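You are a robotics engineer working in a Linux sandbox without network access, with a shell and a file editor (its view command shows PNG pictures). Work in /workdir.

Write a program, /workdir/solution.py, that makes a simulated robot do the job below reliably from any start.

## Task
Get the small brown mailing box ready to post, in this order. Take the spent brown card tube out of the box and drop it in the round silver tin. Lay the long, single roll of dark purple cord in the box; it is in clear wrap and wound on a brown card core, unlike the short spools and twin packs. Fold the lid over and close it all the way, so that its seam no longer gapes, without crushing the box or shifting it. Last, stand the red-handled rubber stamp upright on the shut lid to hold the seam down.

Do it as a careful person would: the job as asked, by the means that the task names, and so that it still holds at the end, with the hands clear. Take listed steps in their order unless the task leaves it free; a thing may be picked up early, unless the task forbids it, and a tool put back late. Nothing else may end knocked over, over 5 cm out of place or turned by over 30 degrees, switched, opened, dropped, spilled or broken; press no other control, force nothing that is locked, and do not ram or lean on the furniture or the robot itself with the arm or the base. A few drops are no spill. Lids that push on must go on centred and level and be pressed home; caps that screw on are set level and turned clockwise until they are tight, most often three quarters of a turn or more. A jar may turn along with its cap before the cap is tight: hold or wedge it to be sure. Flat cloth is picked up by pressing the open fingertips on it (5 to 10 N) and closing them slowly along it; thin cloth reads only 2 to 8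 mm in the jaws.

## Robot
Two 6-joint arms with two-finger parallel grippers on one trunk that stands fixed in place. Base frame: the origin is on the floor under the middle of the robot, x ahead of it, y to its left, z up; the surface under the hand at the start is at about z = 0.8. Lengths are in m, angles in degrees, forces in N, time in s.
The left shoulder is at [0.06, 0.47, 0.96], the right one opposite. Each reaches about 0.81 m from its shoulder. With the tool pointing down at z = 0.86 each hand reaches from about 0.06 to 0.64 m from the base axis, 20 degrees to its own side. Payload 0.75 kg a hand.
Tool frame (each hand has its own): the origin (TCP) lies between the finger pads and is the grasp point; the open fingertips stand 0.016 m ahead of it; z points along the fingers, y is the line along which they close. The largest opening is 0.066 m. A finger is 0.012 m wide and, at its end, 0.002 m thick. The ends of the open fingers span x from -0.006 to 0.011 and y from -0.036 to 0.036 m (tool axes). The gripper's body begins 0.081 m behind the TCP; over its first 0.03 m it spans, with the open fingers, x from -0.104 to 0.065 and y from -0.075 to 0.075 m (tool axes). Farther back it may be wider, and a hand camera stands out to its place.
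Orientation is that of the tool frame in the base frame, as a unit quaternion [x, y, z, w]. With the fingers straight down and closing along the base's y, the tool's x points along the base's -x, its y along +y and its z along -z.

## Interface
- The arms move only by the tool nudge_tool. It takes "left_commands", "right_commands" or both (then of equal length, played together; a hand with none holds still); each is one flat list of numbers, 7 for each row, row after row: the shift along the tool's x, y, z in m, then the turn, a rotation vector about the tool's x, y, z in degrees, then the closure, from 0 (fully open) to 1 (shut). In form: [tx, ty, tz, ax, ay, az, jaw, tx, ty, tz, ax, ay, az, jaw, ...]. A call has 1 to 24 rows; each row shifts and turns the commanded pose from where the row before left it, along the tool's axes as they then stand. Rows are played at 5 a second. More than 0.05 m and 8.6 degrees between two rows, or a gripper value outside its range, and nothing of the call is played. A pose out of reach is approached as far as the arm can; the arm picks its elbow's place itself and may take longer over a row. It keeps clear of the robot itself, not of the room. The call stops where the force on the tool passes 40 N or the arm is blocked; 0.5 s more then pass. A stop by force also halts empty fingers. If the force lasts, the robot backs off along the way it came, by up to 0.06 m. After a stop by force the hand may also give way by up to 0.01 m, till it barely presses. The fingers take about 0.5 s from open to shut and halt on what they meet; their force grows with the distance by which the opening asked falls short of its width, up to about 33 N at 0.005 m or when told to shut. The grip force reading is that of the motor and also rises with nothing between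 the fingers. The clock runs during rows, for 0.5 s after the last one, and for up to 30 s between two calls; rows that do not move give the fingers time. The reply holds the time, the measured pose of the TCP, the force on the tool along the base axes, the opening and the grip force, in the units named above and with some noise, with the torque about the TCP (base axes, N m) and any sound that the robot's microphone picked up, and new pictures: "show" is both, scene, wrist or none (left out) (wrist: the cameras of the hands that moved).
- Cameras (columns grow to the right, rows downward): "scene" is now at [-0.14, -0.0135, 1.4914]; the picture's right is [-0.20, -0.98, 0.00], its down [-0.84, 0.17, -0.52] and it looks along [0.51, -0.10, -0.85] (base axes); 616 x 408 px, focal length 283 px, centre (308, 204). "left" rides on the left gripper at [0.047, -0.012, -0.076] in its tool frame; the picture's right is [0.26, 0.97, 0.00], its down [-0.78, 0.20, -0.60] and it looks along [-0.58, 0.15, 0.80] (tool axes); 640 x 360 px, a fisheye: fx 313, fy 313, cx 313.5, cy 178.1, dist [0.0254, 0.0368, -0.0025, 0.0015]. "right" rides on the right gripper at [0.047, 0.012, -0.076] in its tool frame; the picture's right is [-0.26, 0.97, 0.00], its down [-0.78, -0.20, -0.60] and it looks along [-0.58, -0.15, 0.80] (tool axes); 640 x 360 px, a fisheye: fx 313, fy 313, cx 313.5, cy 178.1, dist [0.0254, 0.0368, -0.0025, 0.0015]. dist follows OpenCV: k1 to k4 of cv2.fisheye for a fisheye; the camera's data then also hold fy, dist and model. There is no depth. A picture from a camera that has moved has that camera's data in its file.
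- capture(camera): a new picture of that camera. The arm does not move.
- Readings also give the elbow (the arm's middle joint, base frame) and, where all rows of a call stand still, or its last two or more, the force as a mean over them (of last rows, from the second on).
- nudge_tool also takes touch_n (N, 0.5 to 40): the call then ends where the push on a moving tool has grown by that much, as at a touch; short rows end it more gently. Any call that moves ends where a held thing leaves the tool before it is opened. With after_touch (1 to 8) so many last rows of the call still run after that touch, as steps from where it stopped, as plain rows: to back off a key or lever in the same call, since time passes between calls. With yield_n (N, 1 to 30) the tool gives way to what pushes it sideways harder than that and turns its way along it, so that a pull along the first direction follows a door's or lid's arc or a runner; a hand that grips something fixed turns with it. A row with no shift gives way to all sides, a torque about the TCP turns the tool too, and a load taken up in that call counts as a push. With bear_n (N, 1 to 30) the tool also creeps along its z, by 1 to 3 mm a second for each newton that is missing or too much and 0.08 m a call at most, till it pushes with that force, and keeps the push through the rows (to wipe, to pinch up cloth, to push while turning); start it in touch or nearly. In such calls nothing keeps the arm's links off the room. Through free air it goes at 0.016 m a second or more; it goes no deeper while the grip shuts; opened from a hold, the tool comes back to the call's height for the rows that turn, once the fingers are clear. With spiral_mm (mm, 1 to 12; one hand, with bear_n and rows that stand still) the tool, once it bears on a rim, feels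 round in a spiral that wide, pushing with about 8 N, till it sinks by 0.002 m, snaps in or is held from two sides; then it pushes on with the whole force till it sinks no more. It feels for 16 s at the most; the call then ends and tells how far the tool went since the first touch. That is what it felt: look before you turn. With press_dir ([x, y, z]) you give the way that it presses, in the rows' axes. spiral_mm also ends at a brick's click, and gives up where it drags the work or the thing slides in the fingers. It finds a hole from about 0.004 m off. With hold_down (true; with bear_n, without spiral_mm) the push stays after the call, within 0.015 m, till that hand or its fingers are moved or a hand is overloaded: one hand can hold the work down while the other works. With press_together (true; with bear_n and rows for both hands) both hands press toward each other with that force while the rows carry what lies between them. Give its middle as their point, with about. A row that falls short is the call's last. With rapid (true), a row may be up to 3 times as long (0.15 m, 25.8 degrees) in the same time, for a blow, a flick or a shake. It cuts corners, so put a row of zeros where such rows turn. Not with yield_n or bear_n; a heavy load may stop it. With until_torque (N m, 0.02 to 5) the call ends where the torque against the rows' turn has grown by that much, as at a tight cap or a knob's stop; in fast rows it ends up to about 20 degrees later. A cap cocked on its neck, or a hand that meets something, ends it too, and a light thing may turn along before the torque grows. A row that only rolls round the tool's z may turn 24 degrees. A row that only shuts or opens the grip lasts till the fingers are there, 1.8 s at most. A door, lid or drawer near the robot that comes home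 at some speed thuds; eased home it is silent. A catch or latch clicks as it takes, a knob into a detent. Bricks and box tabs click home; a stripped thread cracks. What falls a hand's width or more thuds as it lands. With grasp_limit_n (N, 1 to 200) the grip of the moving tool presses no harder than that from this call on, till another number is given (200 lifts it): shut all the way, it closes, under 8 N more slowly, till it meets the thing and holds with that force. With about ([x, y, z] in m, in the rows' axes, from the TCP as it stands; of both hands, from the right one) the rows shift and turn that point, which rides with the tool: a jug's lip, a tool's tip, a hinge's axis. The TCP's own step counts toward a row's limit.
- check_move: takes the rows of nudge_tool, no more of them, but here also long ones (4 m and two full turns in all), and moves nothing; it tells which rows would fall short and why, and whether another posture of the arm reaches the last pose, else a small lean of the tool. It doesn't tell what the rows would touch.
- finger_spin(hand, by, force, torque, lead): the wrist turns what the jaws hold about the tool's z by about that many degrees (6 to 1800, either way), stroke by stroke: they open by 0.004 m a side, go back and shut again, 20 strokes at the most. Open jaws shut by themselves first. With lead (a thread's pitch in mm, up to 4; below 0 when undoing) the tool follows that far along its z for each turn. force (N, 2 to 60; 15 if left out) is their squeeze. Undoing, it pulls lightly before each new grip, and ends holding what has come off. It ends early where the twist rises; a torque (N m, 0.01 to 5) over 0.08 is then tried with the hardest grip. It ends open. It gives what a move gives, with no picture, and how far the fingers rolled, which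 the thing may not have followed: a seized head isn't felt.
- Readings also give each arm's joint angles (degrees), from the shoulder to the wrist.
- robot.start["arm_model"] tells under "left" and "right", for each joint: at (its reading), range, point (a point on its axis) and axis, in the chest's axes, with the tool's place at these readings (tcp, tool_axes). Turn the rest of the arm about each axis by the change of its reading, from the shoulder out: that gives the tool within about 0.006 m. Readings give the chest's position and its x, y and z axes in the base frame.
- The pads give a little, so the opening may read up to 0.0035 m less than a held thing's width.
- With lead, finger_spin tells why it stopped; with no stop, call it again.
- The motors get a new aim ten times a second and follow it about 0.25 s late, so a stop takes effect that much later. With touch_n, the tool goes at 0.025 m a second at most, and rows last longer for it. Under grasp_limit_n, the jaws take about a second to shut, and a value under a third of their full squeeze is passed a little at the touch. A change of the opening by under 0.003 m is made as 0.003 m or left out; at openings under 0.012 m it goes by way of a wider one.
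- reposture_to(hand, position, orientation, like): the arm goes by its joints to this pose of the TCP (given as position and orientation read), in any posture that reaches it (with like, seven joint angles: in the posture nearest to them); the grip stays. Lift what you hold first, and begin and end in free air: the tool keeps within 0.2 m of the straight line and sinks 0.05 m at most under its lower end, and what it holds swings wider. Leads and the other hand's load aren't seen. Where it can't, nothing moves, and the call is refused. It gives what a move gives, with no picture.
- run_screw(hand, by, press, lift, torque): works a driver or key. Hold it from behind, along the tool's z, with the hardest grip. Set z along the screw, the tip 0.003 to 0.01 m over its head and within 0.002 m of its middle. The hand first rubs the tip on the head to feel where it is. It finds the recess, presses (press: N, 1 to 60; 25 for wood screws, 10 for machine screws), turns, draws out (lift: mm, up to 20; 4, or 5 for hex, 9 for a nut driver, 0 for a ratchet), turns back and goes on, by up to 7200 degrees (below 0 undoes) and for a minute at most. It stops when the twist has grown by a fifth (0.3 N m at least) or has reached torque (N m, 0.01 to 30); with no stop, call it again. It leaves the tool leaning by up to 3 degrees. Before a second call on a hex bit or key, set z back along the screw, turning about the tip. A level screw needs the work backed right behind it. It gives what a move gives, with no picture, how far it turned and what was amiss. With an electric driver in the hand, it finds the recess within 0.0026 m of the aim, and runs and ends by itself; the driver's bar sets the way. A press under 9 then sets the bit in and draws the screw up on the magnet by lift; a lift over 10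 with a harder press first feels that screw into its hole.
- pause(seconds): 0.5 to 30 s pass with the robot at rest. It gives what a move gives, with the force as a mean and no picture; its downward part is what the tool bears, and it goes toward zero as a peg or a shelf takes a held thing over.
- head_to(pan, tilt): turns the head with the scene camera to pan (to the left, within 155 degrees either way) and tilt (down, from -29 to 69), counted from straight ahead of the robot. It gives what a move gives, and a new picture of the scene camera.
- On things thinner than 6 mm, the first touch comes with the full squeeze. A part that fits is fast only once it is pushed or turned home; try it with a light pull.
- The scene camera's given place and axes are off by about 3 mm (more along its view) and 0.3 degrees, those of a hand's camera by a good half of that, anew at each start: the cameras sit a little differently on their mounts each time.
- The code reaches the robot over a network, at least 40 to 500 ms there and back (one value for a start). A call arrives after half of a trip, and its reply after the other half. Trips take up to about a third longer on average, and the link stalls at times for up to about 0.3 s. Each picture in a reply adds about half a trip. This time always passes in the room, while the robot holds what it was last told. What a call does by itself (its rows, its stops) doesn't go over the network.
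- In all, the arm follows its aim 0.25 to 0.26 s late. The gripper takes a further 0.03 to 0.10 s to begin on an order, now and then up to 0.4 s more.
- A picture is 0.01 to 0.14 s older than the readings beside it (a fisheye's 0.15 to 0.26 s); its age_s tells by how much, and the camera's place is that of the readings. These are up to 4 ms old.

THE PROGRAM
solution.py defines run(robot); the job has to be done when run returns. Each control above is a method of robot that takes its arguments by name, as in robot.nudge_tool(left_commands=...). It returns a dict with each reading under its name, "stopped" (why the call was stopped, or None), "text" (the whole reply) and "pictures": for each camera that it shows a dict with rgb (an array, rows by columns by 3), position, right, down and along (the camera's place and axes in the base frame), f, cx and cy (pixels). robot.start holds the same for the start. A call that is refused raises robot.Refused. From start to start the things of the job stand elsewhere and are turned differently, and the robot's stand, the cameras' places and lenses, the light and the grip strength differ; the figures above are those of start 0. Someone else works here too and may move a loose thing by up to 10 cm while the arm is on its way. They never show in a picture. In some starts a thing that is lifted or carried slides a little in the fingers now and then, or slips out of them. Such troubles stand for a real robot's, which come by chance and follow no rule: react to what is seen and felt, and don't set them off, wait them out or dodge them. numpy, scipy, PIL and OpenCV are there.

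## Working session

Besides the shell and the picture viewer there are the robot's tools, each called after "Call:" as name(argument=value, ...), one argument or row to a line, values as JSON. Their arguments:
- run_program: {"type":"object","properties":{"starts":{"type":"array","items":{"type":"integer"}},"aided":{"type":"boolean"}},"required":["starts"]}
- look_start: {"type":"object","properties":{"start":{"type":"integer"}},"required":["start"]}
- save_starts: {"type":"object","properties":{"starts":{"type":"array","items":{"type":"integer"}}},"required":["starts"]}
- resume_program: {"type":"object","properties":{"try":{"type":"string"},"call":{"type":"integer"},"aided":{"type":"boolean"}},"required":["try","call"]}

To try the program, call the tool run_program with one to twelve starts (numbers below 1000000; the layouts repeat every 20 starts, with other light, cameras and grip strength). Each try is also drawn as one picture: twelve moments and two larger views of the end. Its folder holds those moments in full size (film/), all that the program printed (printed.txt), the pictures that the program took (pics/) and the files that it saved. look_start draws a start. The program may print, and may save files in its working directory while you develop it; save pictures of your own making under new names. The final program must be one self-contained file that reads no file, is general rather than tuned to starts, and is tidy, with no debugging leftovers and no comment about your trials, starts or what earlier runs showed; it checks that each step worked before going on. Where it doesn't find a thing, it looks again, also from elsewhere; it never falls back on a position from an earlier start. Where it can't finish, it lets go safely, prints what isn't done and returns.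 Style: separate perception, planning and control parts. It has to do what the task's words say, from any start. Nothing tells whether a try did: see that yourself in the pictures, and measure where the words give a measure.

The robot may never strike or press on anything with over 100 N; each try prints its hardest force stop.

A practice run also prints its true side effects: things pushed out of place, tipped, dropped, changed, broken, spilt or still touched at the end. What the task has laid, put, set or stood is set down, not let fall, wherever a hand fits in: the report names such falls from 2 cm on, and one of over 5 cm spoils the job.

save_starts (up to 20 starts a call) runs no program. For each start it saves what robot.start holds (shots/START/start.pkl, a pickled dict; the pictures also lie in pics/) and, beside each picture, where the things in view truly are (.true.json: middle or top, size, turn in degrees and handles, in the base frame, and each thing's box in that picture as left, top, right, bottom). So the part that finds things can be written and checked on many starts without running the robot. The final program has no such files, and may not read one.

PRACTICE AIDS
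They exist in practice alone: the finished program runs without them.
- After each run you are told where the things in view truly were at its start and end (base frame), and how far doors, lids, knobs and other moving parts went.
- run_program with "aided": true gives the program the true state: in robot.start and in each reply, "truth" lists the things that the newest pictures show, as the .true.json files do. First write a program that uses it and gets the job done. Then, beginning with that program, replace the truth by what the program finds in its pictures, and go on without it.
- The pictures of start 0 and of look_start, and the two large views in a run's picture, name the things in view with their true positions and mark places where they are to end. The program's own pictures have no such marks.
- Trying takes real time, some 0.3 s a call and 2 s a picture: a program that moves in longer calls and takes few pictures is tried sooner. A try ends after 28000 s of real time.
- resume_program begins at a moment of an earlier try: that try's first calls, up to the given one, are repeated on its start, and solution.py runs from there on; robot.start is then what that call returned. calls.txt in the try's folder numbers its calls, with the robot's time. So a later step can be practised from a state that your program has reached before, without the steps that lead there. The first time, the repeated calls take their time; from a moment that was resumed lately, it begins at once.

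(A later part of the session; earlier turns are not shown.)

```bash
cd /workdir; ls; wc -l src/*; cat src/00_head.py src/10_things.py
```

```text
__pycache__
dev
pics
runs
shots
solution.py
src
src_017
start0
  117 src/00_head.py
  267 src/10_things.py
  257 src/20_see.py
  103 src/30_find.py
  361 src/40_plan.py
  142 src/50_control.py
  382 src/60_job.py
 1629 total
"""Pack a mailing box: card tube into the tin, cord roll into the box, lid shut, stamp on top.

Perception fits the outlines of the things' shapes to the pictures, which also gives the error
of each hand's pose readings. Planning picks poses and routes that are in reach and clear of the
things. Control plays them on the soft arms. The job ties these together and checks every step.
Lengths are in metres and angles in degrees; a pose is a pair (position, rotation matrix).
"""
import copy
import functools
import itertools
from collections import namedtuple

import cv2
import numpy as np
from scipy.optimize import least_squares
from scipy.spatial.transform import Rotation

# ======================================================================== geometry

TABLE = 0.8
WORK_AREA = np.array([[0.17, -0.55], [0.58, 0.55]])
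STOCK_LINE = 0.515    # beyond this x, the bench is heaped with other spools and packs
UP = np.array([0.0, 0.0, 1.0])


def rotation(vector):
    return cv2.Rodrigues(np.radians(vector, dtype=float))[0]


def turn(axes, angles):
    """Turns about the named axes, each as the turns before it have left it."""
    return functools.reduce(np.matmul, [rotation([angle * (axis == name) for name in "XYZ"])
                                        for axis, angle in zip(axes, angles)])


def rotation_vector(matrix):
    return Rotation.from_matrix(matrix).as_rotvec(degrees=True)


def unit(vectors):
    return vectors / (np.linalg.norm(vectors, axis=-1, keepdims=True) + 1e-12)


def bearing(vector):
    return np.degrees(np.arctan2(vector[1], vector[0]))


def swing(start, end):
    """The least rotation that takes one direction to another, or an array of such."""
    angle = np.arccos((start * end).sum(-1, keepdims=True).clip(-1, 1))
    return Rotation.from_rotvec(unit(np.cross(start, end)) * angle).as_matrix()


def degrees_between(axes, other):
    return np.linalg.norm(rotation_vector(axes.T @ other))


def attitude(yaw, lean=0.0, side=0.0):
    """Tool axes with the fingers down, then tipped ahead by lean and to the left by side."""
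    return turn("ZYX", [yaw, -lean, side]) @ np.diag([-1.0, 1.0, -1.0])


def moved(pose, shift):
    return pose[0] + shift, pose[1]


def placed(pose, points):
    return pose[0] + np.asarray(points) @ pose[1].T


def inverse(pose):
    return -pose[0] @ pose[1], pose[1].T


def chained(outer, inner):
    """The pose of what has the inner pose in the frame of the outer one."""
    return placed(outer, inner[0]), outer[1] @ inner[1]


def between(start, end, step, degrees):
    """Poses on the straight way to end, at most step and degrees apart; start is left out."""
    shift, twist = end[0] - start[0], rotation_vector(start[1].T @ end[1])
    count = int(max(1, np.ceil(np.linalg.norm(shift) / step), np.ceil(np.linalg.norm(twist) / degrees)))
    return [(start[0] + shift * k / count, start[1] @ rotation(twist * k / count)) for k in range(1, count + 1)]


def thinned(poses, step, degrees):
    """As few of the closely spaced poses as keeps them at most step and degrees apart; the first is left out."""
    kept = poses[:1]
    for pose, following in zip(poses[1:], poses[2:]):
        if len(between(kept[-1], following, step, degrees)) > 1:
            kept.append(pose)
    return kept[1:] + poses[-1:]


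def cuboid(xs, ys, zs):
    return np.array(list(itertools.product(xs, ys, zs)), float)


def edge_points(corners, count):
    """Points on the lines between all pairs of corners."""
    return np.concatenate([np.linspace(a, b, count) for a, b in itertools.combinations(corners, 2)])


def grid(reach, step):
    """Offsets on a square grid, up to reach from its middle."""
    line = np.arange(-(reach // step), reach // step + 1) * step
    points = np.stack(np.meshgrid(line, line), -1).reshape(-1, 2)
    return points[np.linalg.norm(points, axis=1) <= reach + step / 2]


def lathe(profile, count=32):
    """Points of a body of revolution about z, from (radius, height) pairs."""
    angles = np.linspace(0, 2 * np.pi, count, endpoint=False)
    return np.array([[r * np.cos(a), r * np.sin(a), z] for r, z in profile for a in angles])


# ======================================================================== the things

# A tone is a weighted sum of the logarithms of red, green and blue. It is higher inside a part
# than around it, by about 1 across a clear edge, whatever the exposure and the colour cast.
KRAFT = np.array([0.6, 0.0, -1.0]) / 0.3
DEEP_BROWN = np.array([0.75, 0.0, -1.0]) / 0.3
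RED = np.array([1.0, -1.0, 0.0]) / 0.7
DARK = np.array([-1.0, -1.0, -1.0]) / 2.0
DARK_PURPLE = np.array([-0.72, -0.72, 0.65]) / 0.45
BLUE = np.array([0.0, -1.0, 1.0]) / 0.33
MAGENTA = np.array([1.0, -2.0, 1.0]) / 0.33
STEEL = np.array([-1.0, 0.0, 0.85]) / 0.25
SHADE = np.array([-1.0, -1.0, -1.0]) / 0.7

# A convex part: its corner points, its tone, and the thing's other parts that hide its outline.
# A flat one shows only from the side that it faces.
Part = namedtuple("Part", "points tone hidden_by faces", defaults=((), None))
# A cuboid between two opposite corners, which are given in the frame of its pose.
Block = namedtuple("Block", "pose low high")


def ledge(front, right, low, high):
    """A block on the bench that reaches from that x and y on, between two heights over its top."""
    return Block((TABLE * UP, np.eye(3)), (front, right, low), (1, 1, high))


def lying(height, yaws, spin=0.0, dip=0.0):
    """Stances with the thing's z level or dipping, one for each yaw."""
    return [(height, turn("ZYZ", [yaw, 90 + dip, spin])) for yaw in yaws]


class Thing:
    """A known shape. Its state is its position and a rotation vector that is added to its axes;
    spread tells how far off each of these numbers may be."""

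    NAME, PARTS = "", ()
    STANCES = ()          # the ways in which it can rest: the height of its origin, and its axes
    PERCHES = ()          # and those in which it needs a wall to rest on or against
    SPREAD = (0.01, 0.01, 0.0005, 0.5, 0.5, 15)     # of its state, once it is roughly found
    STEP = 0.004          # the spacing of the places at which it is looked for
    HUES = ()             # tones that its first part must show against what lies around it
    GRAIN = 0.0           # finer detail than this only disturbs the fit of its outline

    def __init__(self, position=np.zeros(3), axes=np.eye(3)):
        self.state, self.axes = np.r_[position, 0.0, 0.0, 0.0], axes
        self.spread = np.zeros(6)

    def at(self, position, axes):
        """A copy in another pose."""
        other = copy.deepcopy(self)
        other.state[:6], other.axes = np.r_[position, 0.0, 0.0, 0.0], axes
        return other

    def pose(self, state=None):
        state = self.state if state is None else state
        return state[:3].copy(), rotation(state[3:6]) @ self.axes

    def corners(self, state=None):
        pose = self.pose(state)
        return [placed(pose, part.points) for part in self.PARTS]

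    def middle(self):
        corners = np.concatenate(self.corners())
        return (corners.min(0) + corners.max(0)) / 2

    def blocks(self):
        """Blocks that hold all of the thing's matter."""
        return [Block(self.pose(), part.points.min(0), part.points.max(0)) for part in self.PARTS
                if part.faces is None]


class Box(Thing):
    """Its x runs from the hinge to the seam; the lid's angle is a seventh number of its state."""

    NAME, STEP, SPREAD = "mailing box", 0.008, Thing.SPREAD + (10,)
    DEPTH, WIDTH, HEIGHT, FLOOR, WALL = 0.104, 0.14, 0.042, 0.004, 0.003
    HINGE = np.array([-DEPTH / 2, 0.0, HEIGHT + 0.001])
    PARTS = (Part(cuboid((-DEPTH / 2, DEPTH / 2), (-WIDTH / 2, WIDTH / 2), (0, HEIGHT)), KRAFT, (1, 2)),
             Part(cuboid((0, 0.1075), (-WIDTH / 2, WIDTH / 2), (-0.001, 0.001)), KRAFT, (0, 2)),
             Part(cuboid((0.1055, 0.1075), (-0.059, 0.059), (-0.02, 0)), KRAFT, (0, 1)))
    STANCES = [(0.0, turn("Z", [yaw])) for yaw in range(-84, 85, 12)]

    def __init__(self, position=np.zeros(3), axes=np.eye(3), angle=110.0):
        super().__init__(position, axes)
        self.state, self.spread = np.r_[self.state, angle], np.zeros(7)

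    @property
    def angle(self):
        return self.state[6]

    def opened(self, angle):
        return Box(*self.pose(), angle)

    def lid(self, state=None):
        """The lid's frame: at the hinge, x along the lid and z out of its top."""
        state = self.state if state is None else state
        return chained(self.pose(state), (self.HINGE, rotation([0, -state[6], 0])))

    def corners(self, state=None):
        frames = self.pose(state), self.lid(state), self.lid(state)
        return [placed(frame, part.points) for frame, part in zip(frames, self.PARTS)]

    def middle(self):
        return placed(self.pose(), UP * self.HEIGHT / 2)

    def inset(self, points):
        """How far inside the walls the points lie, seen from above."""
        local = abs(placed(inverse(self.pose()), points))
        return np.minimum(self.DEPTH / 2 - local[..., 0], self.WIDTH / 2 - local[..., 1]) - self.WALL

    def blocks(self):
        x, y, z, wall = self.DEPTH / 2, self.WIDTH / 2, self.HEIGHT, self.WALL
        walls = [((-x, -y, 0), (wall - x, y, z)), ((x - wall, -y, 0), (x, y, z)),
                 ((-x, -y, 0), (x, wall - y, z)), ((-x, y - wall, 0), (x, y, z))]
        return ([Block(self.pose(), *ends) for ends in walls]
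                + [Block(self.lid(), part.points.min(0), part.points.max(0)) for part in self.PARTS[1:]])


class Tin(Thing):
    NAME, RADIUS, HEIGHT, FLOOR = "tin", 0.036, 0.05, 0.004
    PARTS = (Part(lathe([(RADIUS - 0.001, HEIGHT)]), STEEL),
             Part(lathe([(RADIUS, 0), (RADIUS, HEIGHT)]), SHADE))
    STANCES, SPREAD = [(0.0, np.eye(3))], (0.01, 0.01, 0.0005, 0, 0, 0)

    def inset(self, points):
        return self.RADIUS - 0.002 - np.linalg.norm(points[..., :2] - self.state[:2], axis=-1)

    def blocks(self):
        return [Block((self.state[:3], turn("Z", [angle])), (self.RADIUS - 0.002, -0.01, 0),
                      (self.RADIUS, 0.01, self.HEIGHT)) for angle in range(0, 360, 30)]


class Portable(Thing):
    """A thing that is round about its z where the fingers take it."""

    SPINE, BALL = (), 0.0115          # the middles and the radius of balls that fill it
    OPENINGS = (0.0, 0.0)   # of the fingers as they come to it: in the open, and by a wall
    SQUEEZE = 0.0         # in newtons
    WIDTH = 0.0           # what the opening reads with it in the fingers
    WIDTHS = (0.0, 0.0)   # and the least and the most that it may read
    SLACK = 0.012         # how much the fingers open to let go of it
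    SKEW = 4.0            # how far the fingers may have to turn it as they close
    GRIPS = cuboid([0], [0], (0, 0.006, 0.011))     # how far along, beside and short of its handle they may close
    LEAN = -10            # of the hand that looks for it on the bench
    PITCHES = (0, -15, 15, -35, 35)   # turns in the fingers that are tried when it is looked at there

    def handle(self):
        """Where to take it, in its own frame."""
        return np.zeros(3)

    def balls(self):
        return placed(self.pose(), self.SPINE)

    def stops(self):
        """Stances in which it may be put down on the way: its first one, and its present one turned round."""
        position, axes = self.pose()
        height = position[2] - np.concatenate(self.corners())[:, 2].min()
        return self.STANCES[:1] + [(height, turn("Z", [yaw]) @ axes) for yaw in (0, 70, -70) if abs(axes[2, 2]) < 0.5]


class Tube(Portable):
    NAME, RADIUS, LENGTH = "card tube", 0.0115, 0.042
    PARTS = (Part(lathe([(RADIUS, -LENGTH / 2), (RADIUS, LENGTH / 2)]), DEEP_BROWN),
             Part(lathe([(RADIUS - 0.002, LENGTH / 2)]), SHADE, faces=UP),
             Part(lathe([(RADIUS - 0.002, -LENGTH / 2)]), SHADE, faces=-UP))
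    STANCES = [(LENGTH / 2, np.eye(3))] + lying(RADIUS, range(0, 180, 20))
    PERCHES = lying(0.021, range(0, 360, 24), dip=35) + lying(0.0238, range(0, 360, 30), dip=60)
    SPINE = np.outer([-0.0095, 0, 0.0095], UP)
    OPENINGS, SQUEEZE, WIDTH, WIDTHS = (0.048, 0.038), 6.0, 0.023, (0.012, 0.03)

    @property
    def SKEW(self):
        return 4.0 + 21.0 * abs(self.pose()[1][2, 2])

    def handle(self):
        return UP * 0.012 * self.pose()[1][2, 2]


class Roll(Portable):
    NAME, RADIUS, LENGTH, GRAIN = "roll of cord", 0.0152, 0.086, 0.0014
    PARTS = (Part(lathe([(0.011, -LENGTH / 2), (RADIUS, -0.037), (RADIUS, 0.037), (0.011, LENGTH / 2)]),
                  DARK_PURPLE),)
    HUES = (BLUE, MAGENTA)
    STANCES = lying(RADIUS, range(0, 180, 12))
    PERCHES = (lying(0.021, range(0, 180, 12)) + lying(RADIUS + Box.HEIGHT - Box.FLOOR / 2, range(0, 180, 12))
               + lying(0.033, range(0, 360, 12), dip=-23) + lying(0.043, range(0, 360, 12), dip=-36))
    SPINE = np.outer(np.linspace(-0.038, 0.038, 17), UP)
    WRAP = np.array([0.018, 0.018, 0.054])
    OPENINGS, SQUEEZE, WIDTH, WIDTHS, SLACK = (0.066, 0.054), 12.0, 0.043, (0.02, 0.052), 0.007
    GRIPS = cuboid((0, -0.018, 0.018, -0.03, 0.03), (0, -0.007, 0.007, -0.013, 0.013), [0.005])
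    PITCHES = ()          # from so close, the glare on the wrap hides its ends

    def blocks(self):
        return [Block(self.pose(), -self.WRAP, self.WRAP)]


class Stamp(Portable):
    NAME = "stamp"
    PARTS = (Part(lathe([(0.0065, 0.0395), (0.0136, 0.062), (0.0137, 0.065), (0.0101, 0.0764), (0.004, 0.078)]),
                  RED, (1,)),
             Part(lathe([(0.0087, 0.024), (0.0085, 0.03), (0.0065, 0.0395)]), RED, (0,)),
             Part(cuboid((-0.0145, 0.0145), (-0.03, 0.03), (0.002, 0.0235)), DARK, (0, 1)))
    HUES = (RED * 1.5,)
    STANCES = ([(0.0, turn("Z", [yaw])) for yaw in range(0, 180, 15)]
               + lying(0.0145, range(0, 360, 15)) + lying(0.032, range(0, 360, 15), 90, 12))
    SPINE = np.r_[cuboid([0], (-0.018, 0.018), [0.012]), np.outer(np.arange(0.012, 0.07, 0.009), UP)]
    OPENINGS, SQUEEZE, WIDTH, WIDTHS, SLACK, LEAN = (0.066, 0.05), 20.0, 0.026, (0.008, 0.033), 0.032, 15
    GRIPS = cuboid([0], (0, -0.011, 0.011), (0, 0.006, 0.011))

    def handle(self):
        return UP * 0.063


class Bench(dict):
    """The things, each under its class, as they were last seen."""

    # The top, which a fingertip may come close to, and the raised stock at the back of the bench.
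    FIXTURES = [ledge(0, -1, -1, -0.008), ledge(0.57, -0.03, 0.06, 0.155), ledge(0.61, -0.03, 0.06, 0.22),
                ledge(0.67, -1, 0, 0.22)]
    # What a hand that is on its way keeps clear of besides: the top itself and the loose stock on it.
    STOCK = [ledge(0, -1, -1, 0.003), ledge(STOCK_LINE, -1, 0, 0.04)]

    def others(self, *kinds):
        return [thing for kind, thing in self.items() if kind not in kinds]

    def blocks(self, *left_out):
        return self.FIXTURES + [block for thing in self.others(*left_out) for block in thing.blocks()]

    def holder(self, point):
        """The kind of container that the point is in or close to, if any."""
        kind = max((Tin, Box), key=lambda kind: self[kind].inset(point))
        return kind if self[kind].inset(point) > -0.04 else None

    def admits(self, thing):
        """Whether the thing could rest where it is: borne on both sides of its middle, and in no wall."""
        if not isinstance(thing, Portable):
            return True
        balls = thing.balls()
        gaps = self.wall_gaps(balls) - thing.BALL
        borne = np.minimum(gaps, balls[:, 2] - self.floor(balls, type(thing)) - thing.BALL) < 0.01
        reach = (balls - balls.mean(0))[borne, :2] @ thing.pose()[1][:2, 2]
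        return gaps.min() > -0.003 and (reach < 0.003).any() and (reach > -0.003).any()

    def opening(self, thing):
        """How wide the fingers are to be open as they come to the thing."""
        return thing.OPENINGS[int(self.wall_gaps(placed(thing.pose(), thing.handle())) < 0.055)]

    def wall_gaps(self, points):
        """How far the points are from the walls of the box and the tin."""
        gaps = np.full(np.shape(points)[:-1], np.inf)
        for container in self.others(Tube, Roll, Stamp):
            aside, above = abs(container.inset(points) + 0.0015) - 0.0015, points[..., 2] - TABLE - container.HEIGHT
            gaps = np.minimum(gaps, np.hypot(aside.clip(0), above.clip(0)))
        return gaps

    def floor(self, points, kind):
        """The height at which a thing of that kind would come to rest under each point."""
        heights = np.full(np.shape(points)[:-1], TABLE)
        if issubclass(kind, Portable):
            if Box in self:
                top = Box.FLOOR if self[Box].angle > 30 else Box.HEIGHT + 0.002
                heights = np.where(self[Box].inset(points) > 0, TABLE + top, heights)
            if Tin in self:
                heights = np.where(self[Tin].inset(points) > 0, TABLE + Tin.FLOOR, heights)
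        return heights
```

```bash
cd /workdir; cat src/20_see.py
```

```text
# ======================================================================== perception

BLADE = np.array([[x, y, z] for x, thick, z in ((-0.002, 0.002, 0.017), (0.007, 0.002, 0.017),
                                                (-0.012, 0.022, -0.06), (0.023, 0.022, -0.04)) for y in (0, thick)])
ROOT = cuboid((-0.006, 0.028), (0, 0.023), (-0.08, -0.046))


def finger_points(width):
    """Points all over each convex piece of the two fingers, in the tool frame."""
    return [(edge_points(corners, 5) + [0, width / 2, 0]) * [1, sign, 1]
            for corners in (BLADE, ROOT) for sign in (1, -1)]


def screened(eye, points, blocks):
    """Whether one of the blocks stands between the eye and each point."""
    hidden = np.zeros(len(points), bool)
    for pose, low, high in blocks:
        start, rays = placed(inverse(pose), eye), (points - eye) @ pose[1] + 1e-12
        near, far = (low - start) / rays, (high - start) / rays
        enter, leave = np.minimum(near, far).max(1), np.maximum(near, far).min(1)
        hidden |= (0 < enter) & (enter < leave) & (enter < 0.98)
    return hidden


class View:
    """A picture, its camera, and the blocks that hide things in it.

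    error (a rotation vector and a shift) has to be added to the camera's given pose; spread
    tells how far off each of its numbers may be.
    """

    def __init__(self, picture):
        self.colour = cv2.GaussianBlur(picture["rgb"].astype(np.float32), (0, 0), 0.7)
        self.logs = np.log(self.colour + 8)
        self.axes = Rotation.from_matrix(np.array([picture[k] for k in ("right", "down", "along")]).T).as_matrix()
        self.position = np.array(picture["position"], float)
        self.focal, self.centre = picture["f"], np.array([picture["cx"], picture["cy"]]) - 0.5
        self.fisheye = picture.get("dist")
        self.error, self.spread, self.screens = np.zeros(6), np.zeros(6), []
        self.open = np.zeros(self.logs.shape[:2], np.uint8)
        self.open[3:-3, 3:-3] = 1

    def camera(self, error=None):
        error = self.error if error is None else error
        return self.position + error[3:], rotation(error[:3]) @ self.axes

    def doubts(self, error):
        """What speaks against an error beyond its spread, as residuals."""
        return []

    def project(self, points, error=None):
        position, axes = self.camera(error)
        local = (points - position) @ axes
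        if self.fisheye is None:
            return self.centre + self.focal * local[..., :2] / np.maximum(local[..., 2:], 1e-3)
        radius = np.linalg.norm(local[..., :2], axis=-1, keepdims=True) + 1e-12
        angle = np.arctan2(radius, local[..., 2:])
        bend = 1 + sum(k * np.minimum(angle, 1.5) ** (2 * i + 2) for i, k in enumerate(self.fisheye))
        return self.centre + self.focal * angle * bend * local[..., :2] / radius

    def suited_to(self, thing, others=()):
        """A copy that is no finer than the thing's grain, and in which the others hide what is behind them."""
        view = copy.copy(self)
        view.screens = [block for other in others for block in other.blocks()]
        scale = np.linalg.norm(thing.middle() - self.camera()[0]) / max(self.focal * thing.GRAIN, 1e-9)
        if scale < 1:
            colour, unhidden = (cv2.resize(image.astype(np.float32), None, None, scale, scale, cv2.INTER_AREA)
                                for image in (self.colour, self.open))
            view.colour, view.open = cv2.GaussianBlur(colour, (0, 0), 0.7), np.uint8(unhidden > 0.99)
            view.logs = np.log(view.colour + 8)
            view.focal, view.centre = self.focal * scale, (self.centre + 0.5) * scale - 0.5
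        return view

    def pixels_per_metre(self, point):
        return self.focal / np.linalg.norm(point - self.camera()[0])

    def hull(self, points):
        return cv2.convexHull(np.round(self.project(points)).clip(-5000, 5000).astype(np.int32))

    def hide(self, points, margin):
        """Leave out the part of the picture that a convex body covers."""
        cv2.fillConvexPoly(self.open, self.hull(points), 0)
        cv2.polylines(self.open, [self.hull(points)], True, 0, 2 * margin)

    @staticmethod
    def sample(image, pixels):
        """The image's values at an array of pixel places."""
        count = pixels.size // 2
        rows = np.resize(pixels.astype(np.float32), (count // 256 + 1, 256, 2))
        values = cv2.remap(image, rows, None, cv2.INTER_LINEAR, borderMode=cv2.BORDER_REPLICATE)
        return values.reshape(-1, *image.shape[2:])[:count].reshape(pixels.shape[:-1] + image.shape[2:])

    def sees(self, pixels):
        return self.sample(self.open, pixels) > 0


class HandView(View):
    """A picture of a hand's camera; its error is what has to be added to the six joint readings."""

    def __init__(self, picture, kinematics, reading, offsets, width):
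        super().__init__(picture)
        self.picture, self.kinematics, self.joints = picture, kinematics, kinematics.joints(reading)
        self.mount = chained(inverse(reading), (self.position, self.axes))
        self.error, self.height = offsets.copy(), reading[0][2]
        for points in finger_points(width):
            self.hide(placed(self.tool(), points), 9)

    def tool(self, error=None):
        return self.kinematics.pose(self.joints + (self.error if error is None else error))

    def camera(self, error=None):
        return chained(self.tool(error), self.mount)

    def doubts(self, error):
        """A picture tells the hand's height poorly, while its reading is nearly right."""
        return [(self.tool(error)[0][2] - self.height) / 0.002]

    def from_tool(self):
        """The same picture, with the tool's frame in place of the base frame."""
        view = View(self.picture)
        (view.position, view.axes), view.open = self.mount, self.open
        return view


class Outline:
    """Points along a thing's outline in a view, each tied to two corners of its shape."""

    def __init__(self, view, thing, spacing=3.0):
        self.thing = thing
        eye, axes = view.camera()
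        corners = thing.corners()
        ahead = unit(unit(np.concatenate(corners) - eye).mean(0))
        across = unit(np.cross(ahead, axes[:, 1]))
        frame = np.array([across, np.cross(ahead, across), ahead]).T

        def flatten(points):
            local = (points - eye) @ frame
            return (local[:, :2] / np.maximum(local[:, 2:], 1e-3) * view.focal).astype(np.float32)

        flats = [flatten(points) for points in corners]
        hulls = [cv2.convexHull(flat, returnPoints=False).ravel() for flat in flats]
        pieces, offset = [], 0
        for index, (part, points, hull) in enumerate(zip(thing.PARTS, corners, hulls)):
            a, b = hull, np.roll(hull, -1)
            pixels = view.project(points).clip(-1000, 2000)
            ends = np.r_[0, np.cumsum(np.linalg.norm(pixels[b] - pixels[a], axis=1) + 1e-6)]
            count = int(ends[-1] / spacing) + 3
            places = (np.arange(count) + 0.5) * ends[-1] / count
            edge = np.searchsorted(ends, places) - 1
            a, b, along = a[edge], b[edge], (places - ends[edge]) / np.diff(ends)[edge]
            outward = unit(flats[index][b] - flats[index][a])[:, ::-1] * [1, -1]
            flat = flatten(points[a] + along[:, None] * (points[b] - points[a])) + 2 * outward
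            shown = np.full(count, part.faces is None or thing.pose()[1] @ part.faces @ ahead < -0.25)
            for other in part.hidden_by:
                ring = flats[other][hulls[other]]
                shown &= [cv2.pointPolygonTest(ring, point, False) < 0 for point in flat.tolist()]
            pieces.append((offset + a[shown], offset + b[shown], along[shown, None], np.full(shown.sum(), index)))
            offset += len(points)
        self.first, self.second, self.share, self.parts = map(np.concatenate, zip(*pieces))
        self.tones = np.array([part.tone for part in thing.PARTS], np.float32)[self.parts]
        points = self.points()
        self.pixels, self.clear = view.project(points), ~screened(eye, points, view.screens)
        self.normals = unit(view.project(self.points(slide=0.01)) - self.pixels)[:, ::-1] * [1, -1]

    def points(self, state=None, slide=0.0):
        corners = np.concatenate(self.thing.corners(state))
        return corners[self.first] + (self.share + slide) * (corners[self.second] - corners[self.first])

    def scores(self, view, shifts, gap):
        """The mean fall of the tone across the outline, for each shift of it in the picture."""
        pixels = self.pixels + shifts[:, None]
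        inner, outer = pixels - gap * self.normals, pixels + gap * self.normals
        falls = np.einsum("snc,nc->sn", view.sample(view.logs, inner) - view.sample(view.logs, outer), self.tones)
        return (np.clip(falls, -0.3, 1) * (view.sees(inner) & view.sees(outer) & self.clear)).mean(1)

    def find_edges(self, view, reach):
        """For each point: how far out along its normal the picture has the edge, and how clearly."""
        offsets = np.arange(-reach - 3, reach + 3.01, 0.5)
        pixels = self.pixels[:, None] + offsets[:, None] * self.normals[:, None]
        tone = np.einsum("nkc,nc->nk", view.sample(view.logs, pixels), self.tones)
        shown = view.sees(pixels) & self.clear[:, None]
        falls = ((tone[:, :-6] - tone[:, 6:]) * (shown[:, :-6] & shown[:, 6:]))[:, 3:-3]
        best = (np.sqrt(falls.clip(0)) * np.exp(-0.5 * (offsets[6:-6] / (reach + 1)) ** 2)).argmax(1)
        rows = np.arange(len(best))[:, None]
        colour = view.sample(view.colour, pixels)[rows, best[:, None] + np.arange(2, 11)]
        slopes = np.einsum("nkc,nc->nk", np.diff(colour, axis=1), colour[:, -1] - colour[:, 0]).clip(0) ** 2
        middle = (slopes * np.arange(-1.75, 2, 0.5)).sum(1) / (slopes.sum(1) + 1e-9)
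        return offsets[best + 6] + middle, falls[rows[:, 0], best].clip(0, 1)


def softened(gaps, softness):
    """Residuals whose squares add up to the Cauchy loss, so that stray edges count for little."""
    return np.sign(gaps) * softness * np.sqrt(np.log1p((gaps / softness) ** 2))


class Fit:
    """Moves a thing and a view's camera, each within its spread, till outline and picture agree."""

    def __init__(self, view, thing):
        self.view, self.thing = view, thing
        self.priors = np.r_[view.error, thing.state]

    def adjust(self, outline, targets, weights, softness):
        spreads = np.r_[self.view.spread, self.thing.spread]
        free = spreads > 0

        def unpack(numbers):
            values = self.priors.copy()
            values[free] += numbers * spreads[free]
            return values[:6], values[6:]

        def misfit(numbers):
            error, state = unpack(numbers)
            gaps = ((self.view.project(outline.points(state), error) - targets) * outline.normals).sum(1)
            return np.r_[weights * softened(gaps, softness), numbers, self.view.doubts(error)]

        now = (np.r_[self.view.error, self.thing.state] - self.priors)[free] / spreads[free]
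        self.view.error, self.thing.state = unpack(least_squares(misfit, now, max_nfev=12).x)

    def slide(self, reach):
        """Slide the whole outline, by up to reach at the thing, to where the picture shows it best."""
        outline = Outline(self.view, self.thing, 5.0)
        reach *= self.view.pixels_per_metre(self.thing.middle())
        step = max(1.0, reach / 12)
        shifts = grid(reach, step)
        targets = outline.pixels + shifts[outline.scores(self.view, shifts, 1 + step).argmax()]
        self.adjust(outline, targets, 0.3 * self.view.sees(targets), 10.0)

    def refine(self):
        """Pull the outline to the edges within an ever smaller reach; returns its support."""
        widest = np.clip(0.007 * self.view.pixels_per_metre(self.thing.middle()), 3, 10)
        for reach in np.round(np.geomspace(widest, 2, 5)):
            outline = Outline(self.view, self.thing)
            offsets, clearness = outline.find_edges(self.view, reach)
            weights = 2.5 * clearness * (clearness > 0.15) / np.sqrt(max(clearness.sum(), 20) / 20)
            self.adjust(outline, outline.pixels + offsets[:, None] * outline.normals, weights, reach / 4)
        return support(self.view, self.thing)


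def exposure(view, thing):
    """The share of the outline of the thing's first part that nothing hides."""
    outline = Outline(view, thing)
    return np.mean((view.sees(outline.pixels) & outline.clear)[outline.parts == 0])


def support(view, thing):
    """The share of the visible outline that has an edge, with no part outweighing the others."""
    outline = Outline(view, thing)
    shown = view.sees(outline.pixels) & outline.clear
    slack = np.clip(0.0008 * view.pixels_per_metre(thing.middle()), 1.5, 3)
    offsets, clearness = outline.find_edges(view, int(slack) + 1)
    counts = np.bincount(outline.parts)[outline.parts]
    weights = np.minimum(1, 0.25 * len(counts) / counts)
    met = (clearness > 0.25) & (abs(offsets) < slack) & shown
    return weights @ met / max(weights @ shown, 0.35 * weights.sum())
```

```bash
cd /workdir; cat src/30_find.py
```

```text
# How sure the sighting is (from 0 to 1), the thing as seen, and the view's error that goes with it.
Sighting = namedtuple("Sighting", "rating thing error")


def likeness(view, thing):
    """How well, from 0 to 1, the thing's hues show within its outline and stay within it."""
    if not thing.HUES:
        return 1.0
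    outside = np.ones_like(view.open)
    cv2.fillConvexPoly(outside, view.hull(np.concatenate(thing.corners())), 0)
    gaps = cv2.distanceTransform(outside, cv2.DIST_L2, 3) / view.pixels_per_metre(thing.middle())
    inner, outer = (view.logs[zone & (view.open > 0)] for zone in (gaps < 0.001, (0.003 < gaps) & (gaps < 0.022)))
    if min(len(inner), len(outer)) < 10:
        return 0.0
    around = np.median(outer[outer.sum(1) >= np.median(outer.sum(1))], axis=0)
    inner, outer = (((logs - around) @ np.transpose(thing.HUES)).min(1).clip(0, 1) for logs in (inner, outer))
    kept, spilt = (inner > 0.75).sum(), (outer > 0.75).sum()
    return np.percentile(inner, 85) * kept / (kept + 2 * spilt + 1)


def likely_poses(view, bench, thing, places, stances):
    """Yield the thing in distinct poses, on the places and in the stances, the best scoring first."""
    eye, axes = view.camera()
    places = places[(unit(places - eye) @ axes[:, 2] > 0.5) & view.sees(view.project(places + 0.015 * UP))]
    size = 0.22 * (eye[2] - TABLE)
    cells = np.unique(np.round(places / [size, size, 0.01]), axis=0, return_inverse=True)[1].ravel()
    rated = []
    for group in (places[cells == cell] for cell in np.unique(cells)):
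        middle = group.mean(0)
        step = thing.STEP * view.pixels_per_metre(middle)
        for height, axes in stances:
            trial = thing.at(middle + height * UP, axes)
            shifts = view.project(trial.middle() + group - middle) - view.project(trial.middle())
            scores = Outline(view, trial, 2 * step).scores(view, shifts, 0.7 + 0.8 * step)
            rated.append((scores.max(), trial.at(group[scores.argmax()] + height * UP, axes)))
    best = []
    for _, trial in sorted(rated, key=lambda rating: -rating[0]):
        if bench.admits(trial) and all(np.linalg.norm(trial.middle() - other.middle()) > 0.015
                                       or abs(trial.axes[:, 2] @ other.axes[:, 2]) < 0.93 for other in best):
            best.append(trial)
            yield trial


def best_sighting(sightings):
    return max(sightings, key=lambda sighting: sighting.rating, default=Sighting(0.0, None, None))


def find(view, bench, kind, centre, reach):
    """Search the view for a thing of that kind up to reach from centre."""
    thing = bench.get(kind) or kind(centre)
    view = view.suited_to(thing, bench.others(kind))
    places = np.insert(grid(reach, kind.STEP) + centre[:2], 2, TABLE, axis=1)
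    places = places[(WORK_AREA[0] < places[:, :2]).all(1) & (places[:, :2] < WORK_AREA[1]).all(1)]
    places[:, 2] = bench.floor(places, kind)
    by_walls = places[bench.wall_gaps(places) < 0.035]
    trials = [(trial, perched) for perched, options in enumerate(((places, kind.STANCES), (by_walls, kind.PERCHES)))
              for trial in itertools.islice(likely_poses(view, bench, thing, *options), 7)]
    if kind in bench and not issubclass(kind, Portable):
        trials.append((thing.at(*thing.pose()), False))
    error, sightings = view.error, []
    for trial, perched in trials:
        view.error, trial.spread = error, np.array(kind.SPREAD)
        trial.spread[2:5] += perched * np.array([0.002, 4, 4])
        rating = Fit(view, trial).refine() * likeness(view, trial) * bench.admits(trial)
        rating *= min(1, 0.2 + 1.3 * exposure(view, trial))
        x, y, z = trial.middle()
        surprise = (0.3 * np.hypot(x - centre[0], y - centre[1]) + 4 * max(0, x - STOCK_LINE)
                    + 0.05 * abs(trial.axes[2, 2] - thing.axes[2, 2]) + perched * 3 * (z - TABLE - 0.01))
        sightings.append(Sighting(rating - surprise, trial, view.error))
    return best_sighting(sightings)


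def align(view, bench, kind, reach, rolls=(0,)):
    """Find the hand's error from a thing that is taken to be in its place.

    The thing may seem to lie up to reach off, and the hand may be rolled by any of rolls.
    """
    view = view.suited_to(bench[kind], bench.others(kind))
    error, sightings = view.error, []
    for roll in rolls:
        view.error, trial = error, copy.deepcopy(bench[kind])
        trial.spread = np.array([0.001, 0.001, 0, 0, 0, 1, 8])[:len(trial.state)]
        fit = Fit(view, trial)
        view.error = error + np.eye(6)[5] * roll
        fit.slide(reach)
        sightings.append(Sighting(fit.refine(), trial, view.error))
    return best_sighting(sightings)


def find_in_hand(view, load):
    """Fit the load, whose pose is given in the tool frame, to its hand's view."""
    view, sightings = view.from_tool().suited_to(load), []
    for pitch, shift in itertools.product(load.PITCHES, (0, -0.015, 0.015)):
        trial = load.at(*chained((np.array([shift, 0, 0]), rotation([0, pitch, 0])), load.pose()))
        trial.spread = np.array([0.008, 0.002, 0.004, 2, 1 + max(load.PITCHES) / 7, 4])
        fit = Fit(view, trial)
        fit.slide(0.006)
        rating = fit.refine() * likeness(view, trial)
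        surprise = degrees_between(trial.pose()[1], load.pose()[1]) / 300
        sightings.append(Sighting(rating - surprise - 4 * np.linalg.norm(trial.middle() - load.middle()), trial, None))
    return best_sighting(sightings)
```

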